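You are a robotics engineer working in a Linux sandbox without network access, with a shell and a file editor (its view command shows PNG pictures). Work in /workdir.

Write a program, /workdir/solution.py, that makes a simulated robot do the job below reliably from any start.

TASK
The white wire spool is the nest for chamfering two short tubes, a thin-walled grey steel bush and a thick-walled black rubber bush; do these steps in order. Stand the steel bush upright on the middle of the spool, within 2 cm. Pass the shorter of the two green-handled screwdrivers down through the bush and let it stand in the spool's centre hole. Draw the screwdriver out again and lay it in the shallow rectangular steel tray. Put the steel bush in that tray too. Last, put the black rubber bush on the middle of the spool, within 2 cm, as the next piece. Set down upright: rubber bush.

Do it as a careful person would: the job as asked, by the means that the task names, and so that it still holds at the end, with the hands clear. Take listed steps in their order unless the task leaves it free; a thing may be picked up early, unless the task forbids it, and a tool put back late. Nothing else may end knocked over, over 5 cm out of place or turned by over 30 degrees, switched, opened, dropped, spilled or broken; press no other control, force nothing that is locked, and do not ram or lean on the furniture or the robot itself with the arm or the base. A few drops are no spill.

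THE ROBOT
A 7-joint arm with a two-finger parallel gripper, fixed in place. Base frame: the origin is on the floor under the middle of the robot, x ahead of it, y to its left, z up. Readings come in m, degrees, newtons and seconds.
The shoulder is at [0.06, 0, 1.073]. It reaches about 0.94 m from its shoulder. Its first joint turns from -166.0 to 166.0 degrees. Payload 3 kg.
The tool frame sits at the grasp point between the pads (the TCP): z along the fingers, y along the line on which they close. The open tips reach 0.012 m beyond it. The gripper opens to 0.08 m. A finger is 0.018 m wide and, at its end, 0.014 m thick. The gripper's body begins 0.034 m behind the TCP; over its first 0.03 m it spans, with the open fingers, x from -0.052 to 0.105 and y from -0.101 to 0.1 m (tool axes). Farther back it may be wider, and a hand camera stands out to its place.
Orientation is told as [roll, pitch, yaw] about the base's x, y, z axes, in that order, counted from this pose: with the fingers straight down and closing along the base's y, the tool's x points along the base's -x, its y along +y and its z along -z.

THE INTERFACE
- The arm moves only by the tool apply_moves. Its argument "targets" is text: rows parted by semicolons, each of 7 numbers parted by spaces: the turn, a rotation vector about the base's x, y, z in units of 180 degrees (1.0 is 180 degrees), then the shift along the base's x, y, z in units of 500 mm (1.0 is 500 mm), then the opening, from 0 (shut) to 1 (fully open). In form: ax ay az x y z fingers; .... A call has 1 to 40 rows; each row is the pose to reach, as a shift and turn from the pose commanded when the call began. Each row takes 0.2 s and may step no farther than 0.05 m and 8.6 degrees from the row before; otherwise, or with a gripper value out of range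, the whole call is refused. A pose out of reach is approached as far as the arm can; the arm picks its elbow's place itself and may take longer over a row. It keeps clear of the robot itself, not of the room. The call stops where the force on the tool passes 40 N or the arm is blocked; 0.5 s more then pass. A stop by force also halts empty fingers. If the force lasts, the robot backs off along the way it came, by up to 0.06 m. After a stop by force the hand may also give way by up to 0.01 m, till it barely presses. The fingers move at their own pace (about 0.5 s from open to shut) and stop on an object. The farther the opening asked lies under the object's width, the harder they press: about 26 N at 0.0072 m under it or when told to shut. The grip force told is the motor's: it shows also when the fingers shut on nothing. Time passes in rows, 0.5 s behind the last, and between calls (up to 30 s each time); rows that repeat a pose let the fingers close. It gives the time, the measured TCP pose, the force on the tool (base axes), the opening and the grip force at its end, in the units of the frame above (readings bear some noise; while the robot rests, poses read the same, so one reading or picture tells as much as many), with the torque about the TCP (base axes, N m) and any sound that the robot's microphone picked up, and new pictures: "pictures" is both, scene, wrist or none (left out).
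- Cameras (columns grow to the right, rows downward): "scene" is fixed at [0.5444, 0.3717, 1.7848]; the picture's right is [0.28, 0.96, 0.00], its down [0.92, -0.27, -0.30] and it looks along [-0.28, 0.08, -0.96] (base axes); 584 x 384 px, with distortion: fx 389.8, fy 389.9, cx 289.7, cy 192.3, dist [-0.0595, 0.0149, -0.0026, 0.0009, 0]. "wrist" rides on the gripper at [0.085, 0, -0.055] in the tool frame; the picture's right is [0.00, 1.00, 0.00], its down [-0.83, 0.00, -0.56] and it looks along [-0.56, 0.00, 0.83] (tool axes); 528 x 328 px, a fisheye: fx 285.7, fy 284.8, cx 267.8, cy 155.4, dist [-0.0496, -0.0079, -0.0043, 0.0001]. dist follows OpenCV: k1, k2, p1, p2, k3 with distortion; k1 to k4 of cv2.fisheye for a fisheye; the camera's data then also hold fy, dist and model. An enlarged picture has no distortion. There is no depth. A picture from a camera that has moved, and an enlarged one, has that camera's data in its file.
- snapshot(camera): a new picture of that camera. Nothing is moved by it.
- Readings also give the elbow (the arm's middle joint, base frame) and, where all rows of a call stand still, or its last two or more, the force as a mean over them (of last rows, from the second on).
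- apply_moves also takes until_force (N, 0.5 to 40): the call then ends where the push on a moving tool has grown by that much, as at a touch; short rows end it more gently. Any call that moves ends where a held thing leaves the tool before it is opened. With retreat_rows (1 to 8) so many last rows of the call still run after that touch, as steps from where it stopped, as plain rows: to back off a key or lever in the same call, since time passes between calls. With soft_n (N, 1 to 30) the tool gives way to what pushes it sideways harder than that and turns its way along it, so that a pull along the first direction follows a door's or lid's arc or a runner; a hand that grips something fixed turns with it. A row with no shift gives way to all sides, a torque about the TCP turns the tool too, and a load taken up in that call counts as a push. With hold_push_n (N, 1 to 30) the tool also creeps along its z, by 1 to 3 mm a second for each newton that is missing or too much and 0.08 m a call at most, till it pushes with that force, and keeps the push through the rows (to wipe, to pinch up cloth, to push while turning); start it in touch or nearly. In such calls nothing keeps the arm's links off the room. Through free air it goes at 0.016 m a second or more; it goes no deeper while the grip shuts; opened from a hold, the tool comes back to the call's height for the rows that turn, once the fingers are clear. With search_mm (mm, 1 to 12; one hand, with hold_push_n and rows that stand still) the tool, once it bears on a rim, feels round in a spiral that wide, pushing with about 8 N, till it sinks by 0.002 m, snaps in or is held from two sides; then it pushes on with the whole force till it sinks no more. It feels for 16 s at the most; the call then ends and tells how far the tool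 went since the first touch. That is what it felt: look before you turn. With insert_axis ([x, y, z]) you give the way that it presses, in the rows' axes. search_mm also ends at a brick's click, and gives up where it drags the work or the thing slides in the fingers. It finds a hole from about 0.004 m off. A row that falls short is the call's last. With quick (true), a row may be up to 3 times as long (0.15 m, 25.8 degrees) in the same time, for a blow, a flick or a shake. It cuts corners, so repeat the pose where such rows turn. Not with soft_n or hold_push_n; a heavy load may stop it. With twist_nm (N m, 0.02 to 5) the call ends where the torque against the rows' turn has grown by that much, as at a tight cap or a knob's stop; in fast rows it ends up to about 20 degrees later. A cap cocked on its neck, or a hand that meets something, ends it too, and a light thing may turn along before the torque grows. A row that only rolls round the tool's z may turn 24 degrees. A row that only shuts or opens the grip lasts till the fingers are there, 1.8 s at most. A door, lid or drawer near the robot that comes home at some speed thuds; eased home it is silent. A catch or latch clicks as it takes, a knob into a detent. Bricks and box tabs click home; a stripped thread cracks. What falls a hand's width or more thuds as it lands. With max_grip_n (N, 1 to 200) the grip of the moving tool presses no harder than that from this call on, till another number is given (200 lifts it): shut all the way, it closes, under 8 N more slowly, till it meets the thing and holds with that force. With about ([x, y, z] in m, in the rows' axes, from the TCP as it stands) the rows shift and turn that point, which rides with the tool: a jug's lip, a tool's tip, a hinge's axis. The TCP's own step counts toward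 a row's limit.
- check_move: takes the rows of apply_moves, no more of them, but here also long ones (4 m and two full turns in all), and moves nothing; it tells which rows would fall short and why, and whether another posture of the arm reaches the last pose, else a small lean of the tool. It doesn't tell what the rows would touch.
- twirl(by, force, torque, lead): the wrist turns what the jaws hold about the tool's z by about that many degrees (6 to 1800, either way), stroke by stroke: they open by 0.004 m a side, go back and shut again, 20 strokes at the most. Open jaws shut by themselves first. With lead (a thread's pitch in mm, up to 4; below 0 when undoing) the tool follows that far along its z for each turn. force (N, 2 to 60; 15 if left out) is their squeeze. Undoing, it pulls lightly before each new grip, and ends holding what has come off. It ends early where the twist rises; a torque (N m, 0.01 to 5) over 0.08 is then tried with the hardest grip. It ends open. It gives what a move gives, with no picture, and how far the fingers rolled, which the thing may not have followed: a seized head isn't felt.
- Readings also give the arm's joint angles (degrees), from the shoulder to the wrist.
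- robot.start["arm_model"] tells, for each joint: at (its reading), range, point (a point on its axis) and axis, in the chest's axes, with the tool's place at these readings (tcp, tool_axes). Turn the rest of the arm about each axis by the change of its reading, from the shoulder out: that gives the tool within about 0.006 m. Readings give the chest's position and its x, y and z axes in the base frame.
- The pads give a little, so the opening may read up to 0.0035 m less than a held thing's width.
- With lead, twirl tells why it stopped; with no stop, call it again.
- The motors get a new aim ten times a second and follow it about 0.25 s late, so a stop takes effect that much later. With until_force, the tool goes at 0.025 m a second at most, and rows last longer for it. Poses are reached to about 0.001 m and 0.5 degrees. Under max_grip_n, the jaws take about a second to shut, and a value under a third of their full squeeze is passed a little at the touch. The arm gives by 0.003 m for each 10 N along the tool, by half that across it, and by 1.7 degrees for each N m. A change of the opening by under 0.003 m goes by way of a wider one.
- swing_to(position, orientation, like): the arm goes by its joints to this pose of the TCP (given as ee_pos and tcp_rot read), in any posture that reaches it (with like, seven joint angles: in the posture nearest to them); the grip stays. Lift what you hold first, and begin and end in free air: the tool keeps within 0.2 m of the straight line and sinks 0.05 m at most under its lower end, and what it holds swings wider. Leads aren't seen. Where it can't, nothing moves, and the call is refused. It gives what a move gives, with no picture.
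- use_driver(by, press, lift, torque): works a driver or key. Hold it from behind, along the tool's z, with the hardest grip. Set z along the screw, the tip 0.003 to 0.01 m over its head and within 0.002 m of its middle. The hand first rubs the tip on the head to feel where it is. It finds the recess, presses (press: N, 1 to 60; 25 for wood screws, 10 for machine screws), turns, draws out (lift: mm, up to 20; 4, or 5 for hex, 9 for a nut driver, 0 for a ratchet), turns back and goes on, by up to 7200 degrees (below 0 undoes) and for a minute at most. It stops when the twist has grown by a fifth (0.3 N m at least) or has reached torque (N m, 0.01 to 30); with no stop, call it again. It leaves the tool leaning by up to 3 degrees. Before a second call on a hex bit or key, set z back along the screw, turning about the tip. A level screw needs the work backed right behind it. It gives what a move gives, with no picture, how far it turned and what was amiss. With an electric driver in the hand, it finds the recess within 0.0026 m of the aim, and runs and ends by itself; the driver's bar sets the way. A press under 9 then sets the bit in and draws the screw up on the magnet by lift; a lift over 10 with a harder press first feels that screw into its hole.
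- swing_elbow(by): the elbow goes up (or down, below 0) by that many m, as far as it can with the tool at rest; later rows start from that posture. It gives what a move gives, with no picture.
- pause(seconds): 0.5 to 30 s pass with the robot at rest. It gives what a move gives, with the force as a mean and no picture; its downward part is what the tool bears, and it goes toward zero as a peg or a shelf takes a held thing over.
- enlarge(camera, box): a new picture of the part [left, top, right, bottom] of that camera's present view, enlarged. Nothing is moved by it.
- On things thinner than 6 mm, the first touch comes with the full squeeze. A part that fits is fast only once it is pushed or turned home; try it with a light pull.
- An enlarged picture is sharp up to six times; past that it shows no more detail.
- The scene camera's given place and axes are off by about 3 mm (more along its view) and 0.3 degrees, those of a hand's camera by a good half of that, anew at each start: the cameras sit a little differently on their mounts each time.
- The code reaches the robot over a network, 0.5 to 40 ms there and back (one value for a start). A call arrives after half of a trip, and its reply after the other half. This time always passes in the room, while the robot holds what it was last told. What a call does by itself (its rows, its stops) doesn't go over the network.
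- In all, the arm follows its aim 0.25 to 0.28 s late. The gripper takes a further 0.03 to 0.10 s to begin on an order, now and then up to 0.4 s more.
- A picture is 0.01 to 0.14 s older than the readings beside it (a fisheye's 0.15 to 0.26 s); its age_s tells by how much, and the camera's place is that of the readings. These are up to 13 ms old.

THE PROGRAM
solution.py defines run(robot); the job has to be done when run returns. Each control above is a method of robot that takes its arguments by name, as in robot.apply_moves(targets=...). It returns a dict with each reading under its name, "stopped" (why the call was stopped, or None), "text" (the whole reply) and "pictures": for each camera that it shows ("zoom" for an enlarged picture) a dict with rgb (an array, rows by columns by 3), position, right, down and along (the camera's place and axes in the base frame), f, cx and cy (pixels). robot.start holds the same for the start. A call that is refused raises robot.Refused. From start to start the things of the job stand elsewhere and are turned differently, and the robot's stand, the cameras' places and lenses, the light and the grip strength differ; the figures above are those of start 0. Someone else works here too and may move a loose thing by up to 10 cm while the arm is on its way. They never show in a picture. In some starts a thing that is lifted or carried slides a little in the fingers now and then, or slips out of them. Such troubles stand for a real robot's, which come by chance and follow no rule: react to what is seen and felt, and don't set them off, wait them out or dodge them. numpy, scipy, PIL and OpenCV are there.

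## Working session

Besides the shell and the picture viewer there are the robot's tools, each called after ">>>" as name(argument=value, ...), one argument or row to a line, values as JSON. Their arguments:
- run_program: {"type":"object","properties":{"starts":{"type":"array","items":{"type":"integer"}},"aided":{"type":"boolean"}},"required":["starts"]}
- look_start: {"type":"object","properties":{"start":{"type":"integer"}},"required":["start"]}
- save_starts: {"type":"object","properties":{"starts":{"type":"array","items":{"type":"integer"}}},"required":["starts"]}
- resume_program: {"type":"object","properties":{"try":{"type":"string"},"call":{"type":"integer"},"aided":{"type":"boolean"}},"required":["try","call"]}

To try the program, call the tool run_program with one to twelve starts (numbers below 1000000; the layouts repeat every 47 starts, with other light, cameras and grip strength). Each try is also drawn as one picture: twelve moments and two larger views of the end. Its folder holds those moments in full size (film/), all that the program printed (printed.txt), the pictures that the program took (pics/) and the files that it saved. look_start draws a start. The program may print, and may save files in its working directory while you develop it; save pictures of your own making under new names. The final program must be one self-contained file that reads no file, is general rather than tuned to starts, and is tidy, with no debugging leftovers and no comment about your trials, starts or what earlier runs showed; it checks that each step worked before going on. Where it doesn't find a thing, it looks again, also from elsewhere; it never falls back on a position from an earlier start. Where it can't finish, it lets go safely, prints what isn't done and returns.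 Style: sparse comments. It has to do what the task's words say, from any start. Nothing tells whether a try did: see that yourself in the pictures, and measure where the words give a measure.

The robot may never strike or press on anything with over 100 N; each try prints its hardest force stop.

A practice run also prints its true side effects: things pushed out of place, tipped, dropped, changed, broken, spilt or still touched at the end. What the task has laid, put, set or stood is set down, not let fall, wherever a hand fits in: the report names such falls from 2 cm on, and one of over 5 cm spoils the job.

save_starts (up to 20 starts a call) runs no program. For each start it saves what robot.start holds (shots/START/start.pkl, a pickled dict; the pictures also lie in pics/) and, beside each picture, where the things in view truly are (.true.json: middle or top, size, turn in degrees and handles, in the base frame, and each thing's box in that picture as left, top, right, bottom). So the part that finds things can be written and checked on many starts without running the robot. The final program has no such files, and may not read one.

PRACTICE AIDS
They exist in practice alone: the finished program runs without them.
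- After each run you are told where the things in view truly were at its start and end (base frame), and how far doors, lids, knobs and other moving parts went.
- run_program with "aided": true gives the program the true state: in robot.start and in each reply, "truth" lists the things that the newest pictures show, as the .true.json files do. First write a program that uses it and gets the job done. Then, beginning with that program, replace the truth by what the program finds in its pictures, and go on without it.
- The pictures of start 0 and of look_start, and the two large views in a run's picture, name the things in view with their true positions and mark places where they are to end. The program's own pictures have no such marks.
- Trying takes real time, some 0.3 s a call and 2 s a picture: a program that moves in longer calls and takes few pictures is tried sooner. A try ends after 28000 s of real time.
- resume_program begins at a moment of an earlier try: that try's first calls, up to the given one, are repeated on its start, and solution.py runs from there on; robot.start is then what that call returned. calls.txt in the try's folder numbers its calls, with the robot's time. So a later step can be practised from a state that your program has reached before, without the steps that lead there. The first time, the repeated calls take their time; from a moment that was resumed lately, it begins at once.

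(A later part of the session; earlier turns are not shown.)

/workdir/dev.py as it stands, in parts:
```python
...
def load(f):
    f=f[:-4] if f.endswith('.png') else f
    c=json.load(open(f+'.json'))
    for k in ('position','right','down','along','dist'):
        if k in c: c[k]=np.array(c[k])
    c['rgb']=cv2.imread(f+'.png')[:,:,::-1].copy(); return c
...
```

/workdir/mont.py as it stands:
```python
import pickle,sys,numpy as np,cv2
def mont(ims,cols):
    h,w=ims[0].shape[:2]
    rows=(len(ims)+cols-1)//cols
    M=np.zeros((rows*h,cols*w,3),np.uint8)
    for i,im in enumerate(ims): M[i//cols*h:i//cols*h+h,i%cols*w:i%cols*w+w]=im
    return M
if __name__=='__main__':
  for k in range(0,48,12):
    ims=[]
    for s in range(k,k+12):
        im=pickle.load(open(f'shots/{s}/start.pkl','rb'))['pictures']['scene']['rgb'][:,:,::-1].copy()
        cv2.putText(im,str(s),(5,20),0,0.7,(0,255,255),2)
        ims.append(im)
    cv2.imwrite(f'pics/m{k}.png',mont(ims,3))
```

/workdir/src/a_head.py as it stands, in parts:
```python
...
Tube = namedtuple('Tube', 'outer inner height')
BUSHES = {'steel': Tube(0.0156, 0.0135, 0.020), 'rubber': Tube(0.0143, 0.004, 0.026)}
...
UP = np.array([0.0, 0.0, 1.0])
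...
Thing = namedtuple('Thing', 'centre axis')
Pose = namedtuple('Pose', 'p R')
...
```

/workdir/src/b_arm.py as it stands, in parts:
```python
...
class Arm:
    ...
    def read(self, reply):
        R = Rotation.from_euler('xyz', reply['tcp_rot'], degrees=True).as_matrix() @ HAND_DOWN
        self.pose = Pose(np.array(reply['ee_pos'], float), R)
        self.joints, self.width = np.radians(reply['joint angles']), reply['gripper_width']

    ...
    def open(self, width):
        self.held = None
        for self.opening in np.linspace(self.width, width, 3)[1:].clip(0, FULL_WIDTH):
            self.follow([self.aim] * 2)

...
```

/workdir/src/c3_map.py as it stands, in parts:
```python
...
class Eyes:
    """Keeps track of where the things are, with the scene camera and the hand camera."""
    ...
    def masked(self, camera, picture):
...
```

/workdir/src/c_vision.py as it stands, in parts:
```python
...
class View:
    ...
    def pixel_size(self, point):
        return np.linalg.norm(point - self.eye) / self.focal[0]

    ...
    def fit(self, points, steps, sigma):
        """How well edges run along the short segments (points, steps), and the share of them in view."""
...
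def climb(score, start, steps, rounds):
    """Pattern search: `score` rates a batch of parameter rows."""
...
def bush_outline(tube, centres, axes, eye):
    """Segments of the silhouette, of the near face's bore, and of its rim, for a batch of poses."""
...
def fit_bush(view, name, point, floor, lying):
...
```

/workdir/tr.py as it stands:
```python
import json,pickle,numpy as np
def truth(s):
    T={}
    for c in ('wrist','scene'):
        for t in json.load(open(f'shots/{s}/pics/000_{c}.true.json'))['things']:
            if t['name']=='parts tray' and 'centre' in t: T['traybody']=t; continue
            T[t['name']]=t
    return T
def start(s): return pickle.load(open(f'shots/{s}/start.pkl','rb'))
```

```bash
    def carry(self, placings, above):
        arm = self.arm
        poses, joints, cost = self.rate_places(arm.held, arm.in_hand, placings)
        if not poses:
            raise Setback(f'there is no place for the {NAMES[arm.held]}')
        return self.plan.reach(poses, joints, self.plan.ranked(joints, cost), above)

    def let_go(self):
        arm = self.arm
        name = arm.held
        arm.rise(0.0007)
        self.things[name] = to_room(arm.pose, arm.in_hand)
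        arm.open(OPEN_WIDTH[name])
        self.failures = 0

    def put(self, placings, target):
        arm, eyes = self.arm, self.eyes
        name = arm.held
        for attempt in range(2):
            place = self.carry(placings, 0.05)
            view = eyes.shoot()
            eyes.check_grip(view)
            if target is None or eyes.still_there(target, view) or attempt:
                break
            self.look(target)
        place = nearest(placings(name, arm.in_hand)[0] or [place], place)
        arm.settle(raised(place, 0.04))
        if not arm.lower(place.p[2] - 0.012, place.p[2] + 0.014):
            raise Setback(f'nothing bore the {NAMES[name]} where it was to be set down')
        if arm.pose.p[2] > place.p[2] + 0.016:
            raise Setback(f'the {NAMES[name]} met something on its way down')
        self.let_go()
        self.set_down.add(name)
        arm.rise(0.06)
        self.look(name)

    def stand_driver(self):
        """Pass the held screwdriver through the bush; let go of it only once it is felt and seen to be in."""
        arm, eyes = self.arm, self.eyes
        place = self.carry(self.in_hole, 0.10)
        eyes.check_grip(eyes.shoot())
        pivot = Rotation.from_euler('y', (0, 0, 4, -4, 8, -8)[self.failures % 6], degrees=True)
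        place = nearest(self.in_hole('driver', Thing(arm.in_hand.centre, pivot.apply(arm.in_hand.axis)))[0] or [place], place)
        arm.settle(raised(place, 0.09))
        touched = arm.lower(place.p[2] - 0.012, place.p[2] + 0.082)
        if not touched or arm.pose.p[2] > place.p[2] + 0.012 or handle_end(eyes.shoot(), to_room(arm.pose, arm.in_hand)) > 0.035:
            arm.move(raised(place, 0.10), 0.006)
            raise Setback('the screwdriver did not go through the bush into the hole')
        self.let_go()
        arm.move(Pose(arm.aim.p - 0.055 * arm.aim.R[:, 2], arm.aim.R), 0.01)
        arm.wait(2.0)
        if not (eyes.find('driver', eyes.shoot(), self.things['driver'].centre, 0.03) and upright(self.things['driver'])):
            self.look('driver')
        self.driver_stood = upright(self.things['driver']) and self.on_the_spool('driver')

    # What is done and what is due

    def on_the_spool(self, name):
        centre = self.things[name].centre
        return name != self.arm.held and centre[2] > SPOOL_TOP and level_distance(centre, self.things['spool'].centre) < SPOOL_RADIUS

    def nested(self, name, within):
        thing = self.things[name]
        return (name in self.set_down and self.on_the_spool(name) and upright(thing)
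                and level_distance(thing.centre, self.things['spool'].centre) < within)

    def stowed(self, name):
        centres, _ = body_spheres(name, self.things[name])
        return name in self.set_down and tray_distance(self.things['tray'], centres).max() < 0 and centres[:, 2].max() < TRAY_RIM

    def steps_left(self):
        steps = [(self.driver_stood or self.nested('steel', 0.006), 'steel', self.on_spool, 'spool', 'stand the steel bush on the spool'),
                 (self.driver_stood, 'driver', self.in_hole, 'spool', 'stand the screwdriver in the spool'),
                 (self.stowed('driver'), 'driver', self.in_tray, 'tray', 'lay the screwdriver in the tray'),
                 (self.stowed('steel'), 'steel', self.in_tray, 'tray', 'put the steel bush in the tray'),
                 (self.nested('rubber', 0.010), 'rubber', self.on_spool, 'spool', 'stand the rubber bush on the spool')]
        return [Step(*step) for done, *step in steps if not done]

    def advance(self, step):
        """Take the next action toward the step."""
        arm = self.arm
        in_the_way = [name for name in ('driver', 'steel', 'rubber')
                      if step.placings == self.on_spool and name != step.name and self.on_the_spool(name)]
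        if arm.held and (arm.held != step.name or in_the_way or self.failures > 5
                         or self.rate_places(arm.held, arm.in_hand, step.placings)[2].min() >= WORST_COST):
            self.detours += 1
            self.put(self.on_bench, None)
        elif step.target not in self.fresh:
            self.look('steel' if step.placings == self.in_hole else step.target)
            self.fresh.add(step.target)
        elif in_the_way:
            self.pick(in_the_way[0], self.on_bench)
        elif not arm.held:
            self.pick(step.name, step.placings)
        elif step.placings == self.in_hole:
            self.stand_driver()
        else:
            self.put(step.placings, step.target)

    def recover(self, trouble):
        arm = self.arm
        print(f'{trouble}; trying again')
        self.failures += 1
        self.fresh.clear()
        if isinstance(trouble, Slip):
            centre, axis = to_room(arm.pose, arm.in_hand)
            self.things[trouble.name] = Thing(at_height(centre, floor_under(self.things, centre) + 0.012), heading(bearing(axis)))
            self.eyes.glimpse, self.failures = None, 0
        arm.follow(between(arm.aim, raised(arm.aim, 0.05), 0.01))
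        if isinstance(trouble, Slip):
            arm.open(OPEN_WIDTH[trouble.name])
            self.look(trouble.name)
            if self.on_the_spool('steel'):
                self.look('steel')

    def work(self):
        self.survey()
        trouble, reviewed = None, False
        for _ in range(70):
            try:
                if trouble:
                    last, trouble = trouble, None
                    self.recover(last)
                steps = self.steps_left()
                if steps:
                    reviewed = False
                    self.advance(steps[0])
                elif reviewed:
                    return
                else:
                    for name in ('tray', 'driver', 'steel'):
                        self.look(name)
                    reviewed = True
            except (Setback, self.arm.robot.Refused) as error:
                trouble = error

    def leave(self):
        """Set down whatever is still held, and lift the hand clear."""
        arm = self.arm
        for action in (lambda: arm.held and self.put(self.on_bench, None),
                       lambda: arm.held and arm.lower(BENCH, BENCH + 0.04),
                       lambda: arm.open(max(arm.width, 0.05)),
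                       lambda: arm.follow(between(arm.aim, raised(arm.aim, 0.10), 0.02))):
            with suppress(Setback, Lost, arm.robot.Refused):
                action()


def run(robot):
    job = Job(robot)
    try:
        job.work()
    except (Lost, Setback) as error:
        print(error)
    job.leave()
    if len(job.things) < len(NAMES):
        print('Not done: the job could not be begun.')
    else:
        for step in job.steps_left():
            print(f'Not done: {step.words}.')
E
python - <<'E'
s=open('/workdir/src/a_head.py').read()
s=s.replace("from collections import namedtuple\n","from collections import namedtuple\nfrom contextlib import suppress\n").replace("Pose = namedtuple('Pose', 'p R')\n","Pose = namedtuple('Pose', 'p R')\nStep = namedtuple('Step', 'name placings target words')\n")
open('/workdir/src/a_head.py','w').write(s)
E
cat > src/t_log.py <<'E'


# ---- development logging (not part of the final program) ----
import pickle, time, traceback
LOG=[]; OUT=open('log.txt','w')
TN={'winding wire spool':'spool','parts tray':'tray','steel bush':'steel','hard rubber bush':'rubber','short screwdriver':'driver'}
STATE={'truth':[], 't':0}
def say(*a):
    print('%6.1f'%STATE['t'],*a,file=OUT); OUT.flush()
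def true_of(n):
    t=[t for t in STATE['truth'] if TN.get(t['name'])==n]
    return t[-1] if t else None
def err(n,th):
    t=true_of(n)
    if t is None or th is None: return None
    c=np.array(t.get('centre',t.get('top')),float); m=th.centre+(.0385*th.axis if n=='driver' else 0)
    d=(m-c)*1e3
    return (d[:2] if n in('spool','tray') else d).round(1),'tilt',t.get('tilt'),t.get('foot_top_z')
def wrap(obj,name,after=None,before=None):
    f=getattr(obj,name) if not isinstance(obj,dict) else obj[name]
    def g(*a,**k):
        if before: before(*a,**k)
        r=f(*a,**k)
        if after: after(r,*a,**k)
        return r
    g.__name__=name
    if isinstance(obj,dict): obj[name]=g
    else: setattr(obj,name,g)
_run=run
def nm(x): return getattr(x,'__name__',x)
def run(robot):
    np.set_printoptions(precision=3,suppress=True,linewidth=200)
    T0=time.time(); STATE['truth']=robot.start.get('truth',[]); J={}
    def moved(r,**k):
        STATE['t']=r['t']
        if r['stopped']: say('   STOP',r['stopped'][:50],r['ee_pos'],r['force'],r['gripper_width'])
    wrap(robot,'apply_moves',moved); wrap(robot,'swing_to',lambda r,**k:say('   SWING',r['stopped']))
    wrap(robot,'check_move',lambda r,**k:'short' in r['text'] and say('   CHECK',r['text'][:230].replace('\n',' ')))
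    def shot(r,camera,box=None):
        if r.get('truth') is not None and not box: STATE['truth']=r['truth']
        j=J['job']; a=j.arm; c=dict(list(r['pictures'].values())[0]); c['rgb']=cv2.imencode('.png',c['rgb'])[1]
        LOG.append(dict(camera=camera,zoom=bool(box),cam=c,truth=STATE['truth'],p=a.pose.p,R=a.pose.R,joints=a.joints,width=a.width,held=a.held,in_hand=tuple(a.in_hand) if a.held else None,things={k:tuple(v) for k,v in j.things.items()}))
    wrap(robot,'snapshot',shot); wrap(robot,'enlarge',shot)
    wrap(Job,'__init__',lambda r,s,rb:J.update(job=s))
    wrap(Eyes,'find',lambda r,s,n,v,c,h:say('  find',n,'#%d'%(len(LOG)-1),r,s.things[n].centre if r else '',s.things[n].axis if r and n!='spool' else '',*(err(n,s.things[n]) or ['-']) if r else ''))
    wrap(Eyes,'survey',lambda r,s,v,n:say('  survey',n,'missing',r,[(k,err(k,s.things[k])[0]) for k in n if k in s.things and true_of(k)]))
    wrap(Eyes,'still_there',lambda r,s,n,v:say('  still',n,r))
    def gripped(r,s,v):
        a=s.arm; e=err(a.held,to_room(a.pose,a.in_hand))
        say('  inhand',a.held,'#%d'%(len(LOG)-1),'w %.4f'%a.width,a.in_hand.centre*1e3,'ang %.1f'%np.degrees(np.arctan2(a.in_hand.axis[2],a.in_hand.axis[0])),'toolerr',(a.pose.R.T@e[0],*e[1:]) if e else None)
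    wrap(Eyes,'check_grip',gripped)
    G=globals()
    wrap(G,'best_bush',lambda r,v,p,f:(LOG and LOG[-1].setdefault('spots',[]).append((p,f)),say('    bush #%d'%(len(LOG)-1),'%.2f'%r[0],r[1],'up' if upright(r[2]) else 'lying',r[2].centre)))
    wrap(G,'handle_end',lambda r,*a:say('    handle_end %.4f'%r))
    wrap(G,'lying_driver',lambda r,*a:say('    lying %.2f'%r[0],r[1].centre))
    wrap(G,'standing_driver',lambda r,*a:r[0]>.2 and say('    standing %.2f'%r[0],r[1].centre,r[1].axis))
    wrap(G,'leaning_driver',lambda r,*a:say('    leaning %.2f'%r[0],r[1].centre,r[1].axis))
    for f in ('find_spool','find_tray'): wrap(G,f,lambda r,*a,f=f:say('    '+f,['%.2f'%x[0] for x in r[:3]]))
    for m in ('pick','put','stand_driver','look','search','recover','let_go','leave'):
        wrap(Job,m,before=lambda s,*a,m=m:say(m,*[nm(x) for x in a if not isinstance(x,np.ndarray)],'(%.0fs)'%(time.time()-T0)))
    wrap(Job,'choose_grasps',lambda r,s,n,p:say('  grasp cost %.2f'%r[2].min()))
    wrap(Arm,'lower',lambda r,s,z,*a:say('  lower',r,'%.1f mm above end'%((s.pose.p[2]-z)*1e3)))
    wrap(Arm,'grip',lambda r,s,*a:say('  grip %.4f'%s.width,s.in_hand.centre*1e3,s.in_hand.axis))
    if 'inject' in G: inject(robot,J)
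    try: _run(robot)
    except Exception: say(traceback.format_exc()); raise
    finally:
        say('end (%.0fs)'%(time.time()-T0)); pickle.dump(LOG,open('log.pkl','wb'))
E
cat > build.sh <<'E'
#!/bin/bash
cd /workdir
cat src/a_head.py src/b_arm.py src/c_vision.py src/c2_driver.py src/c3_map.py src/d_job.py "$@" > solution.py && python -c "import ast;ast.parse(open('solution.py').read())" && wc -l solution.py
E
chmod +x build.sh; ./build.sh src/t_log.py
```

```text
1600 solution.py
```

>>> run_program(
  starts=[1],
  aided=true,
)

```text
start 1: the program ran to its end; ended at 292 s after 250 calls; force stops 0; side effects: none; picture: runs/009_start1/film.png
truly, at the start (base frame, m): steel bush middle [0.634, 0.164, 0.77], turned -46.0 degrees; winding wire spool middle [0.517, 0.212, 0.788], turned 0.0 degrees; short screwdriver middle [0.532, 0.475, 0.77], turned 116.0 degrees; parts tray top [0.781, 0.119, 0.764], turned 2.0 degrees; hard rubber bush middle [0.407, 0.016, 0.773], turned 24.0 degrees
truly, at the end (base frame, m): steel bush middle [0.75, 0.079, 0.774], turned -143.0 degrees; winding wire spool middle [0.517, 0.212, 0.788], turned 0.0 degrees; short screwdriver middle [0.787, 0.118, 0.774], turned 1.0 degrees; parts tray top [0.781, 0.119, 0.764], turned 2.0 degrees; hard rubber bush middle [0.515, 0.212, 0.829], turned 38.0 degrees; parts tray middle [0.781, 0.119, 0.772], turned 2.0 degrees; slot insulating paper middle [0.95, -0.012, 0.76], its own corners [[0.996, -0.027, 0.76], [0.955, 0.036, 0.76], [0.904, 0.003, 0.76], [0.945, -0.059, 0.76]], 100% lying open; finned motor housing middle [1.042, 0.115, 0.827], turned 90.0 degrees; plastic tub middle [0.8, -0.21, 0.803], turned 90.0 degrees; winding wire middle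 [0.532, 0.278, 0.77]; leather wallet middle [0.978, -0.112, 0.774], turned 76.0 degrees; thin screwdriver middle [0.921, 0.276, 0.766], turned -143.0 degrees; hexagonal pot middle [0.943, 0.365, 0.78], turned 96.0 degrees
truly, parts that move: combination pliers handle turns from 0 (shut) to 32 (open) degrees: 0 at the start, 0 to 0 on the way, 0 at the end; tare key slides from 0 (shut) to 2 (open) mm: -0 at the start, -0 to -0 on the way, -0 at the end
the steel bush slipped out of the fingers; trying again
```

```bash
cd /workdir && cut -c1-220 runs/009_start1/log.txt
```

```text
   0.0     find_spool ['0.85', '-0.04', '-0.17']
   0.0   find spool #-1 True [0.519 0.212 0.815]  [ 1.5 -0.2] tilt 1 [0.76, 0.816]
   0.0     find_tray ['1.04', '0.46', '0.33']
   0.0   find tray #-1 True [0.781 0.121 0.785] [1.    0.028 0.   ] [0.2 2.1] tilt None None
   0.0     lying 1.00 [0.551 0.439 0.77 ]
   0.0   find driver #-1 True [0.551 0.439 0.77 ] [-0.435  0.9    0.   ] [ 2.2 -1.8  0. ] tilt 0 [0.76, 0.78]
   0.0     bush #0 0.74 rubber up [0.409 0.018 0.773]
   0.0     bush #1 0.59 steel up [0.635 0.165 0.77 ]
   0.0   survey ['spool', 'tray', 'steel', 'rubber', 'driver'] missing [] [('spool', array([ 1.5, -0.2])), ('tray', array([0.2, 2.1])), ('steel', array([0.7, 1.2, 0. ])), ('rubber', array([1.7, 1.7, 0. ])), ('driver', ar
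   0.0 look spool (9s)
   7.6     find_spool ['0.50', '-0.08', '-0.36']
   7.6   find spool #2 False  
  12.7     find_spool ['0.53', '0.02', '0.00']
  12.7   find spool #3 True [0.517 0.211 0.815]  [-0.1 -1.4] tilt 1 [0.76, 0.816]
  12.7 pick steel on_spool (26s)
  12.7   grasp cost 1.15
  12.7 look steel (26s)
  17.6     bush #5 0.45 steel up [0.635 0.163 0.77 ]
  17.6   find steel #5 True [0.635 0.163 0.77 ] [0. 0. 1.] [ 1.4 -0.8  0. ] tilt 0 [0.76, 0.78]
  17.6   grasp cost 1.12
  20.2     bush #6 0.67 steel up [0.635 0.164 0.77 ]
  20.2   find steel #6 True [0.635 0.164 0.77 ] [0. 0. 1.] [0.7 0.5 0. ] tilt 0 [0.76, 0.78]
  26.4   lower False -1.0 mm above end
  28.0   grip 0.0316 [0.223 0.    4.   ] [-0.002  0.    -1.   ]
  29.7 put on_spool spool (57s)
  32.3    STOP stopped in row 10: the held thing left the tool; t [0.5417, 0.2024, 0.8653] [-1.1, 1.9, 2.2] 0.0
  32.3 recover the steel bush slipped out of the fingers (62s)
  36.3 look steel (68s)
  37.6     find_spool ['0.53', '-0.47', '-0.59']
  37.6   find spool #7 True [0.519 0.211 0.815]  [ 1.6 -0.7] tilt 1 [0.76, 0.816]
  37.6     bush #8 0.41 steel up [0.602 0.178 0.77 ]
  37.6     bush #9 0.14 steel lying [0.552 0.152 0.776]
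  37.6     bush #10 0.11 steel lying [0.516 0.206 0.831]
  37.6     bush #11 0.23 steel lying [0.564 0.212 0.78 ]
  37.6     bush #12 0.58 steel lying [0.384 0.133 0.776]
  37.6   find steel #12 True [0.384 0.133 0.776] [-0.152  0.988  0.   ] [-217.8  -44.4    5.6] tilt 0 [0.76, 0.78]
  41.9     bush #14 0.66 rubber up [0.406 0.017 0.773]
  41.9     bush #15 0.01 rubber lying [0.427 0.136 0.774]
  41.9     bush #16 0.30 rubber lying [0.481 0.189 0.778]
  41.9     bush #17 0.40 steel lying [0.367 0.092 0.776]
  41.9     bush #18 0.30 steel lying [0.379 0.057 0.776]
  41.9     bush #19 0.11 steel lying [0.502 0.203 0.831]
  41.9   find steel #19 False  
  48.4     bush #21 0.18 steel lying [0.465 0.208 0.776]
  48.4     bush #22 0.18 steel lying [0.5   0.172 0.78 ]
  48.4     bush #23 0.07 rubber lying [0.5   0.207 0.829]
  48.4     bush #24 0.19 steel lying [0.524 0.164 0.78 ]
  48.4     bush #25 0.50 rubber lying [0.376 0.26  0.774]
  48.4     bush #26 0.35 rubber lying [0.376 0.183 0.774]
  48.4   find steel #26 False  
  54.7     bush #28 0.59 rubber up [0.406 0.017 0.773]
  54.7     bush #29 0.25 steel lying [0.492 0.159 0.776]
  54.7     bush #30 0.11 steel lying [0.516 0.211 0.831]
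  54.7     bush #31 0.47 steel lying [0.356 0.082 0.776]
  54.7   find steel #31 True [0.356 0.082 0.776] [-0.022  1.     0.   ] [-245.6  -95.2    5.6] tilt 0 [0.76, 0.78]
  57.5     bush #33 0.50 rubber up [0.407 0.017 0.773]
  57.5     bush #34 0.17 rubber lying [0.496 0.173 0.774]
  57.5     bush #35 0.13 steel lying [0.515 0.163 0.78 ]
  57.5     bush #36 0.12 steel up [0.515 0.19  0.825]
  57.5     bush #37 0.20 steel lying [ 0.377 -0.015  0.776]
  57.5     bush #38 0.27 steel lying [0.37  0.062 0.776]
  57.5     bush #39 0.29 rubber lying [0.38  0.083 0.774]
  57.5     bush #40 0.15 rubber lying [ 0.38  -0.155  0.774]
  57.5   find steel #40 False  
  57.5 search ['steel'] (138s)
  63.4     bush #42 0.74 rubber up [0.409 0.018 0.773]
  63.4     bush #43 0.61 steel up [0.602 0.178 0.77 ]
  63.4   survey ['steel'] missing [] [('steel', array([0.4, 0.7, 0. ]))]
  69.2     bush #45 0.45 steel up [0.601 0.175 0.77 ]
  69.2   find steel #45 True [0.601 0.175 0.77 ] [0. 0. 1.] [-1.1 -2.   0. ] tilt 0 [0.76, 0.78]
  69.2 pick steel on_spool (155s)
  69.2   grasp cost 1.19
  69.2 look steel (155s)
  76.4     bush #47 0.59 steel up [0.602 0.178 0.77 ]
  76.4   find steel #47 True [0.602 0.178 0.77 ] [0. 0. 1.] [-0.3  0.7  0. ] tilt 0 [0.76, 0.78]
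  76.4   grasp cost 1.19
  79.0     bush #48 0.58 steel up [0.601 0.178 0.77 ]
  79.0   find steel #48 True [0.601 0.178 0.77 ] [0. 0. 1.] [-1.3  0.7  0. ] tilt 0 [0.76, 0.78]
  85.5   lower False -0.0 mm above end
  87.0   grip 0.0311 [-1.675  0.     6.494] [ 0.206 -0.    -0.979]
  88.8 put on_spool spool (188s)
  91.5   inhand steel #49 w 0.0311 [-1.675  0.     6.494] ang -78.1 toolerr (array([ 1.293, -0.009,  0.168]), 'tilt', 0, [0.865, 0.885])
  91.5     find_spool ['0.61', '-0.08', '-0.15']
  91.5   find spool #49 True [0.515 0.213 0.815]  [-1.9  0.6] tilt 1 [0.76, 0.816]
  91.5   still spool True
  99.6    STOP stopped in row 10: the force on the tool changed b [0.5145, 0.2135, 0.8326] [-0.4, 0.5, 1.0] 0.0312
  99.6   lower True 12.9 mm above end
  99.6 let_go (214s)
 104.5 look steel (221s)
 106.0     find_spool ['0.51', '-0.29', '-0.31']
 106.0   find spool #50 False  
 106.0     bush #51 0.62 steel up [0.515 0.213 0.825]
 106.0   find steel #51 True [0.515 0.213 0.825] [0. 0. 1.] [ 0.3  0.4 -1. ] tilt 1 [0.815, 0.836]
 106.0 pick driver in_hole (229s)
 106.0   grasp cost 0.84
 106.0 look driver (229s)
 109.9     lying 1.01 [0.549 0.441 0.77 ]
 109.9   find driver #52 True [0.549 0.441 0.77 ] [-0.434  0.901  0.   ] [0.4 0.5 0. ] tilt 0 [0.76, 0.78]
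 109.9   grasp cost 0.83
 112.3     lying 0.99 [0.549 0.441 0.77 ]
 112.3   find driver #53 True [0.549 0.441 0.77 ] [-0.429  0.903  0.   ] [0.4 0.7 0. ] tilt 0 [0.76, 0.78]
 116.7   lower False -0.8 mm above end
 118.2   grip 0.0192 [-4.28   0.     5.416] [0.766 0.    0.643]
 119.9   inhand driver #54 w 0.0192 [-4.28   0.755  5.416] ang 40.0 toolerr (array([0.296, 0.799, 0.771]), 'tilt', 0, [0.801, 0.821])
 119.9 stand_driver (254s)
 132.8   inhand driver #55 w 0.0192 [-4.28  -0.055  5.416] ang 40.0 toolerr (array([ 0.372, -0.46 ,  0.954]), 'tilt', 90, [0.86, 0.983])
 146.5    STOP stopped in row 20: the force on the tool changed b [0.5216, 0.2109, 0.8593] [-0.2, -0.3, -0.1] 0.0192
 146.5   lower True 11.1 mm above end
 146.5     handle_end 0.0230
 146.5 let_go (311s)
 151.5     lying 0.20 [0.717 0.118 0.77 ]
 151.5     standing 0.83 [0.51  0.216 0.859] [ 0.105 -0.051 -0.993]
 151.5   find driver #57 True [0.51  0.216 0.859] [ 0.105 -0.051 -0.993] [0.9 0.7 0.1] tilt 88 [0.759, 0.883]
 151.5 look tray (323s)
 157.9     find_tray ['0.85', '0.85', '0.84']
 157.9   find tray #58 True [0.786 0.116 0.785] [1.    0.022 0.   ] [ 5.2 -2.7] tilt 0 [0.76, 0.785]
 157.9 pick driver in_tray (331s)
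 157.9   grasp cost 0.53
 157.9 look driver (332s)
 164.5     find_spool ['0.30', '-0.31', '-0.43']
 164.5   find spool #59 False  
 164.5     lying 0.37 [0.48  0.212 0.774]
 164.5     standing 0.89 [0.512 0.215 0.86 ] [ 0.062 -0.025 -0.998]
 164.5   find driver #59 True [0.512 0.215 0.86 ] [ 0.062 -0.025 -0.998] [1.  0.6 0.4] tilt 88 [0.759, 0.883]
 164.5   grasp cost 0.47
 170.1     lying 0.45 [0.605 0.107 0.77 ]
 170.1     standing 0.51 [0.528 0.188 0.855] [-0.159  0.259 -0.953]
 170.1   find driver #60 False  
 170.1   grasp cost 0.47
 170.1 look driver (353s)
 175.3     find_spool ['0.30', '-0.33', '-0.36']
 175.3   find spool #61 False  
 175.3     lying 0.32 [0.482 0.215 0.774]
 175.3     standing 0.89 [0.513 0.215 0.86 ] [ 0.066 -0.026 -0.997]
 175.3   find driver #61 True [0.513 0.215 0.86 ] [ 0.066 -0.026 -0.997] [2.3 0.7 0.3] tilt 88 [0.759, 0.883]
 175.3   grasp cost 0.46
 181.8     lying 0.52 [0.646 0.071 0.77 ]
 181.8     standing 0.37 [0.524 0.196 0.858] [-0.114  0.181 -0.977]
 181.8   find driver #62 False  
 187.1   lower False -0.5 mm above end
 188.6   grip 0.0203 [-2.572 -0.     6.077] [0.94  0.    0.342]
 192.7   inhand driver #63 w 0.0202 [-2.572  3.868  6.077] ang 20.0 toolerr (array([ 0.649,  3.179, -1.298]), 'tilt', 87, [0.86, 0.983])
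 192.7 put in_tray tray (383s)
 197.6   inhand driver #64 w 0.0202 [-2.572 -0.101  6.077] ang 20.0 toolerr (array([ 0.008, -1.007, -2.021]), 'tilt', 33, [0.807, 0.837])
 197.6   still tray True
 203.0    STOP stopped in row 9: the force on the tool changed by [0.7491, 0.1155, 0.7821] [0.4, -0.1, -0.2] 0.0198
 203.0   lower True 13.5 mm above end
 203.0 let_go (399s)
 207.9 look driver (404s)
 209.4     lying 0.86 [0.749 0.118 0.774]
 209.4   find driver #65 True [0.749 0.118 0.774] [1.    0.023 0.   ] [0.4 0.7 0. ] tilt 45 [0.76, 0.788]
 209.4 pick steel in_tray (407s)
 209.4   grasp cost 2.08
 209.4 look steel (408s)
 213.2     find_spool ['0.36', '0.12', '0.12']
 213.2   find spool #66 False  
 213.2     bush #67 0.58 steel up [0.515 0.213 0.825]
 213.2   find steel #67 True [0.515 0.213 0.825] [0. 0. 1.] [-0.4  0.1 -1. ] tilt 1 [0.815, 0.836]
 213.2   grasp cost 2.08
 216.2     bush #68 0.71 steel up [0.515 0.213 0.825]
 216.2   find steel #68 True [0.515 0.213 0.825] [0. 0. 1.] [ 0.3  0.4 -1. ] tilt 1 [0.815, 0.836]
 221.6   lower False 0.9 mm above end
 223.1   grip 0.0325 [-0.014 -0.     6.005] [ 0. -0. -1.]
 224.9 put in_tray tray (431s)
 229.9   inhand steel #69 w 0.0325 [-0.014 -0.     6.005] ang -90.0 toolerr (array([-0.007,  0.201,  0.299]), 'tilt', 1, [0.814, 0.835])
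 229.9   still tray True
 236.3    STOP stopped in row 10: the force on the tool changed b [0.7514, 0.0781, 0.7795] [0.4, -0.1, 0.5] 0.0325
 236.3   lower True 11.5 mm above end
 236.3 let_go (452s)
 241.5 look steel (458s)
 242.9     bush #71 0.45 steel up [0.75  0.078 0.774]
 242.9   find steel #71 True [0.75  0.078 0.774] [0. 0. 1.] [-0.5 -1.2  0. ] tilt 0 [0.764, 0.784]
 242.9 pick rubber on_spool (462s)
 242.9   grasp cost 1.00
 242.9 look rubber (462s)
 248.8     bush #73 0.58 rubber up [0.407 0.018 0.773]
 248.8   find rubber #73 True [0.407 0.018 0.773] [0. 0. 1.] [0.2 1.7 0. ] tilt 0 [0.76, 0.786]
 248.8   grasp cost 1.01
 251.2     bush #75 0.73 rubber up [0.407 0.017 0.773]
 251.2   find rubber #75 True [0.407 0.017 0.773] [0. 0. 1.] [-0.3  1.2  0. ] tilt 0 [0.76, 0.786]
 256.6   lower False 0.5 mm above end
 258.1   grip 0.0294 [-2.454 -0.     6.569] [ 0.404 -0.    -0.915]
 259.9 put on_spool spool (485s)
 263.7   inhand rubber #76 w 0.0294 [-2.454 -0.     6.569] ang -66.2 toolerr (array([0.311, 0.058, 0.794]), 'tilt', 1, [0.867, 0.893])
 263.7     find_spool ['0.74', '-0.07', '-0.17']
 263.7   find spool #76 True [0.515 0.212 0.815]  [-1.8  0.1] tilt 1 [0.76, 0.816]
 263.7   still spool True
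 270.0    STOP stopped in row 9: the force on the tool changed by [0.5151, 0.2124, 0.8351] [-0.1, 0.4, 0.3] 0.0294
 270.0   lower True 12.1 mm above end
 270.0 let_go (501s)
 274.9 look rubber (506s)
 276.4     find_spool ['0.43', '0.00', '-0.26']
 276.4   find spool #77 False  
 276.4     bush #78 0.57 rubber up [0.514 0.213 0.828]
 276.4   find rubber #78 True [0.514 0.213 0.828] [0. 0. 1.] [-0.8  0.9 -1. ] tilt 1 [0.815, 0.842]
 276.4 look tray (510s)
 279.7     find_tray ['0.96', '0.95', '0.60']
 279.7   find tray #79 True [0.78  0.119 0.785] [1.   0.02 0.  ] [-0.8  0.4] tilt 0 [0.76, 0.785]
 279.7 look driver (514s)
 282.3     lying 0.70 [0.749 0.118 0.774]
 282.3   find driver #80 False  
 287.1     lying 0.85 [0.749 0.117 0.774]
 287.1   find driver #81 True [0.749 0.117 0.774] [1.    0.022 0.   ] [0.5 0.1 0. ] tilt 45 [0.76, 0.788]
 287.1 look steel (523s)
 288.7     bush #83 0.47 steel up [0.749 0.077 0.774]
 288.7   find steel #83 True [0.749 0.077 0.774] [0. 0. 1.] [-1.  -1.5  0. ] tilt 0 [0.764, 0.784]
 288.7 leave (526s)
 292.4 end (529s)
```

View /workdir/runs/009_start1/film.png

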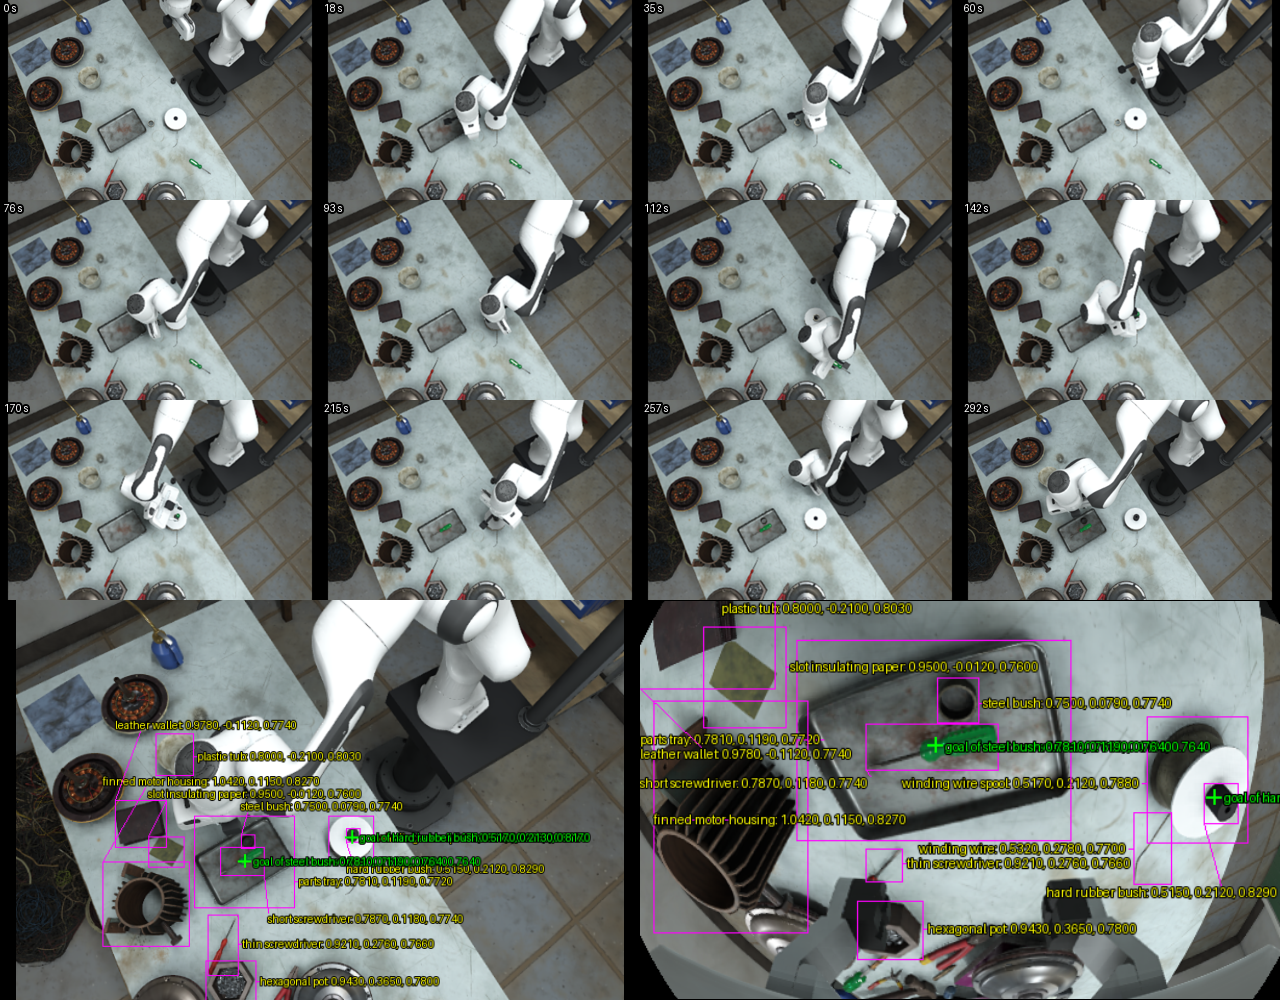

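```bash
cd /workdir && cat > lib.py <<'E'
import glob,pickle,json,time,sys
from tr import *
from mont import mont
exec(''.join(open(f'/workdir/src/{f}.py').read() for f in ('a_head','b_arm','c_vision','c2_driver','c3_map','d_job')))
np.set_printoptions(precision=3,suppress=True,linewidth=200)
TN={'spool':'winding wire spool','tray':'parts tray','steel':'steel bush','rubber':'hard rubber bush','driver':'short screwdriver'}
def tc(T,n):
    t=T[TN[n]]
    return np.array(t.get('centre',t.get('top')))
class FakeRobot:
    def __init__(s,st): s.start=st
ST0=start(0)
def scene_view(st):
    arm=Arm(FakeRobot(st)); e=Eyes.__new__(Eyes); e.arm=arm
    return e.masked('scene',st['pictures']['scene']),arm
def logs(run):
    return pickle.load(open(glob.glob(f'/workdir/runs/{run}*/log.pkl')[0],'rb'))
def true_of(e,n):
    t=[t for t in e['truth'] if t['name']==TN[n]]
    return t[-1] if t else None
def rgb(e): return cv2.imdecode(e['cam']['rgb'],1)
def entry_view(e):
    arm=Arm(FakeRobot(ST0)); arm.pose=Pose(e['p'],e['R']); arm.joints=e['joints']; arm.width=e['width']; arm.held=e['held']; arm.in_hand=Thing(*e['in_hand']) if e['held'] else None
    ey=Eyes.__new__(Eyes); ey.arm=arm
    return ey.masked(e['camera'],dict(e['cam'],rgb=rgb(e)))
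def tile(e,label,size=(396,300)):
    im=rgb(e)[:,:,::-1]; k=min(size[0]/im.shape[1],size[1]/im.shape[0]); im=cv2.resize(im,None,fx=k,fy=k,interpolation=cv2.INTER_AREA)
    o=np.zeros((size[1],size[0],3),np.uint8); o[:im.shape[0],:im.shape[1]]=im[:size[1],:size[0]]
    cv2.putText(o,label,(5,16),0,.5,(0,255,255),1); return o
E
cat > sh.py <<'E'
from lib import *
ims=[]
for a in sys.argv[1:]:
    if '_' in a or len(a)==3 and a[0]=='0' or a[0]=='r': run=a.lstrip('r'); L=logs(run); continue
    ims.append(tile(L[int(a)],f'{run}#{a}'))
cv2.imwrite('pics/a.png',mont(ims,4))
E
python sh.py 009 2 59 66 77 5 8 12 25 31 60 62 80 71 73 1 63
```

```text
(no output)
```

View /workdir/pics/a.png

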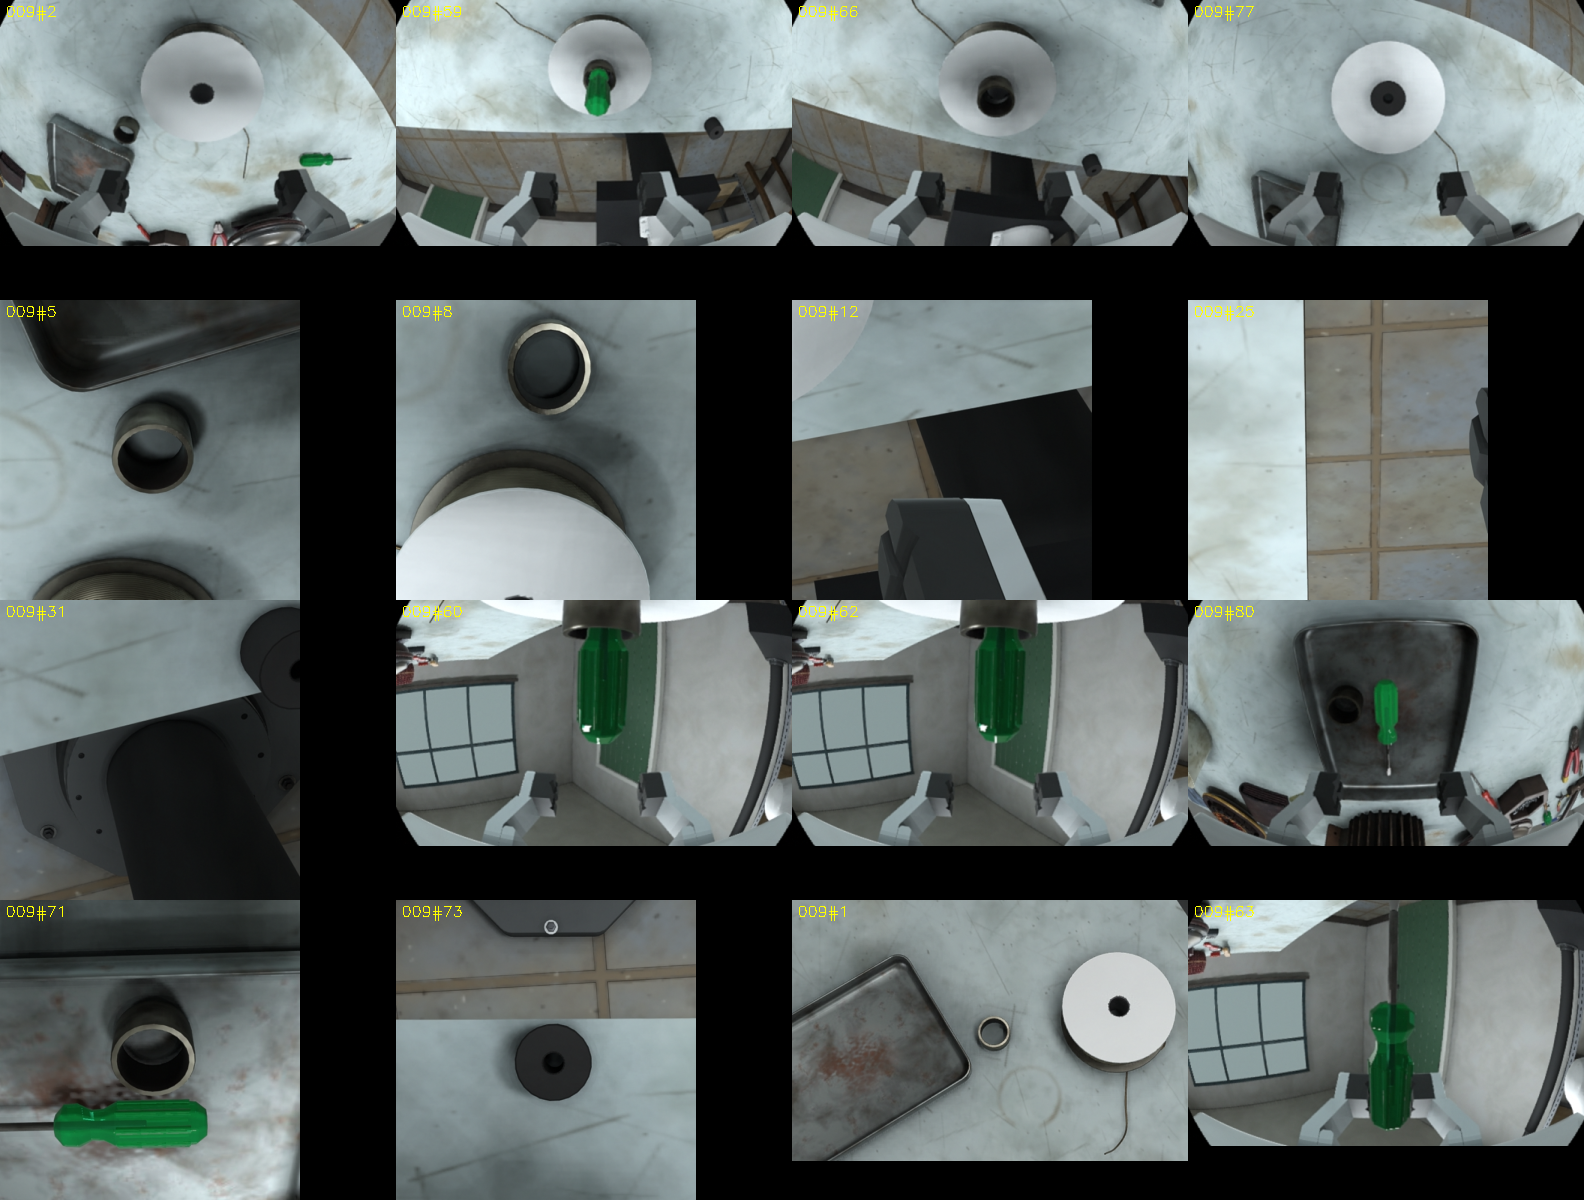

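```bash
cd /workdir && cat > t6.py <<'E'
from lib import *
L=logs('009')
for i,n in ((5,'steel'),(8,'steel'),(45,'steel'),(47,'steel'),(51,'steel'),(67,'steel'),(71,'steel'),(1,'steel'),(73,'rubber'),(75,'rubber'),(78,'rubber'),(0,'rubber')):
    e=L[i]; v=entry_view(e); t=true_of(e,n) or true_of(L[4],n) or true_of(L[72],n); c=np.array(t['centre']); fl=t['foot_top_z'][0]
    th=fit_bush(v,n,c,fl,False); ps=v.pixel_size(c)
    def sc(X):
        out=[]
        for x in X:
            tube=Tube(x[2],x[3],x[4]); S,B,R=bush_outline(tube,np.array([[x[0],x[1],fl+x[4]/2]]),UP[None],v.eye)
            out.append(v.fit(*S,sg)[0][0]+v.fit(*B,sg)[0][0]+.3*v.fit(*R,sg)[0][0])
        return np.array(out)
    x=np.r_[th.centre[:2],BUSHES[n]]
    for st,sg in ((.0004,.0005/ps),(.0002,.00025/ps)): x=climb(sc,x,[st]*4+[2*st],2)
    print(i,n,'px %.2f'%(ps*1e3),x[2:]*1e3,sc([x])/2.3)
for i in (60,63,55):
    r=cv2.GaussianBlur(rgb(L[i]).astype(float),(0,0),1)
    for name,(u,vv) in dict(handle=(262,110 if i==60 else 240),handle2=(290,110 if i==60 else 240),door=(325,100),).items():
        p=r[vv,u]; print(i,name,p.round(),round((p[1]-max(p[0],p[2]))/(p[1]+6),2),round((p[1]-.7*p[0]-.3*p[2])/(p[1]+6),2))
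E
python t6.py
```

```text
5 steel px 0.23 [14.3 14.3 23.8] [0.465]
8 steel px 0.26 [16.5 12.7 20.6] [0.465]
45 steel px 0.23 [15.6 13.6 22. ] [0.426]
47 steel px 0.24 [15.6 13.6 22. ] [0.639]
51 steel px 0.23 [15.6 13.6 22.2] [0.72]
67 steel px 0.23 [15.6 13.7 21.2] [0.691]
71 steel px 0.23 [15.9 13.8 19.2] [0.43]
1 steel px 0.70 [16.  13.7 19.8] [0.722]
73 rubber px 0.23 [14.7  4.  26. ] [0.827]
75 rubber px 0.26 [14.6  4.  25.8] [0.775]
78 rubber px 0.23 [14.7  4.4 26. ] [0.822]
0 rubber px 0.74 [14.7  3.9 25.4] [0.769]
60 handle [10. 66. 30.] 0.49 0.69
60 handle2 [ 7. 57. 25.] 0.51 0.71
60 door [53. 78. 63.] 0.18 0.27
63 handle [ 9. 66. 30.] 0.5 0.7
63 handle2 [19. 55. 30.] 0.4 0.54
63 door [55. 79. 64.] 0.18 0.25
55 handle [ 7. 57. 24.] 0.52 0.71
55 handle2 [ 5. 55. 22.] 0.54 0.73
55 door [126. 131. 129.] 0.01 0.02
```

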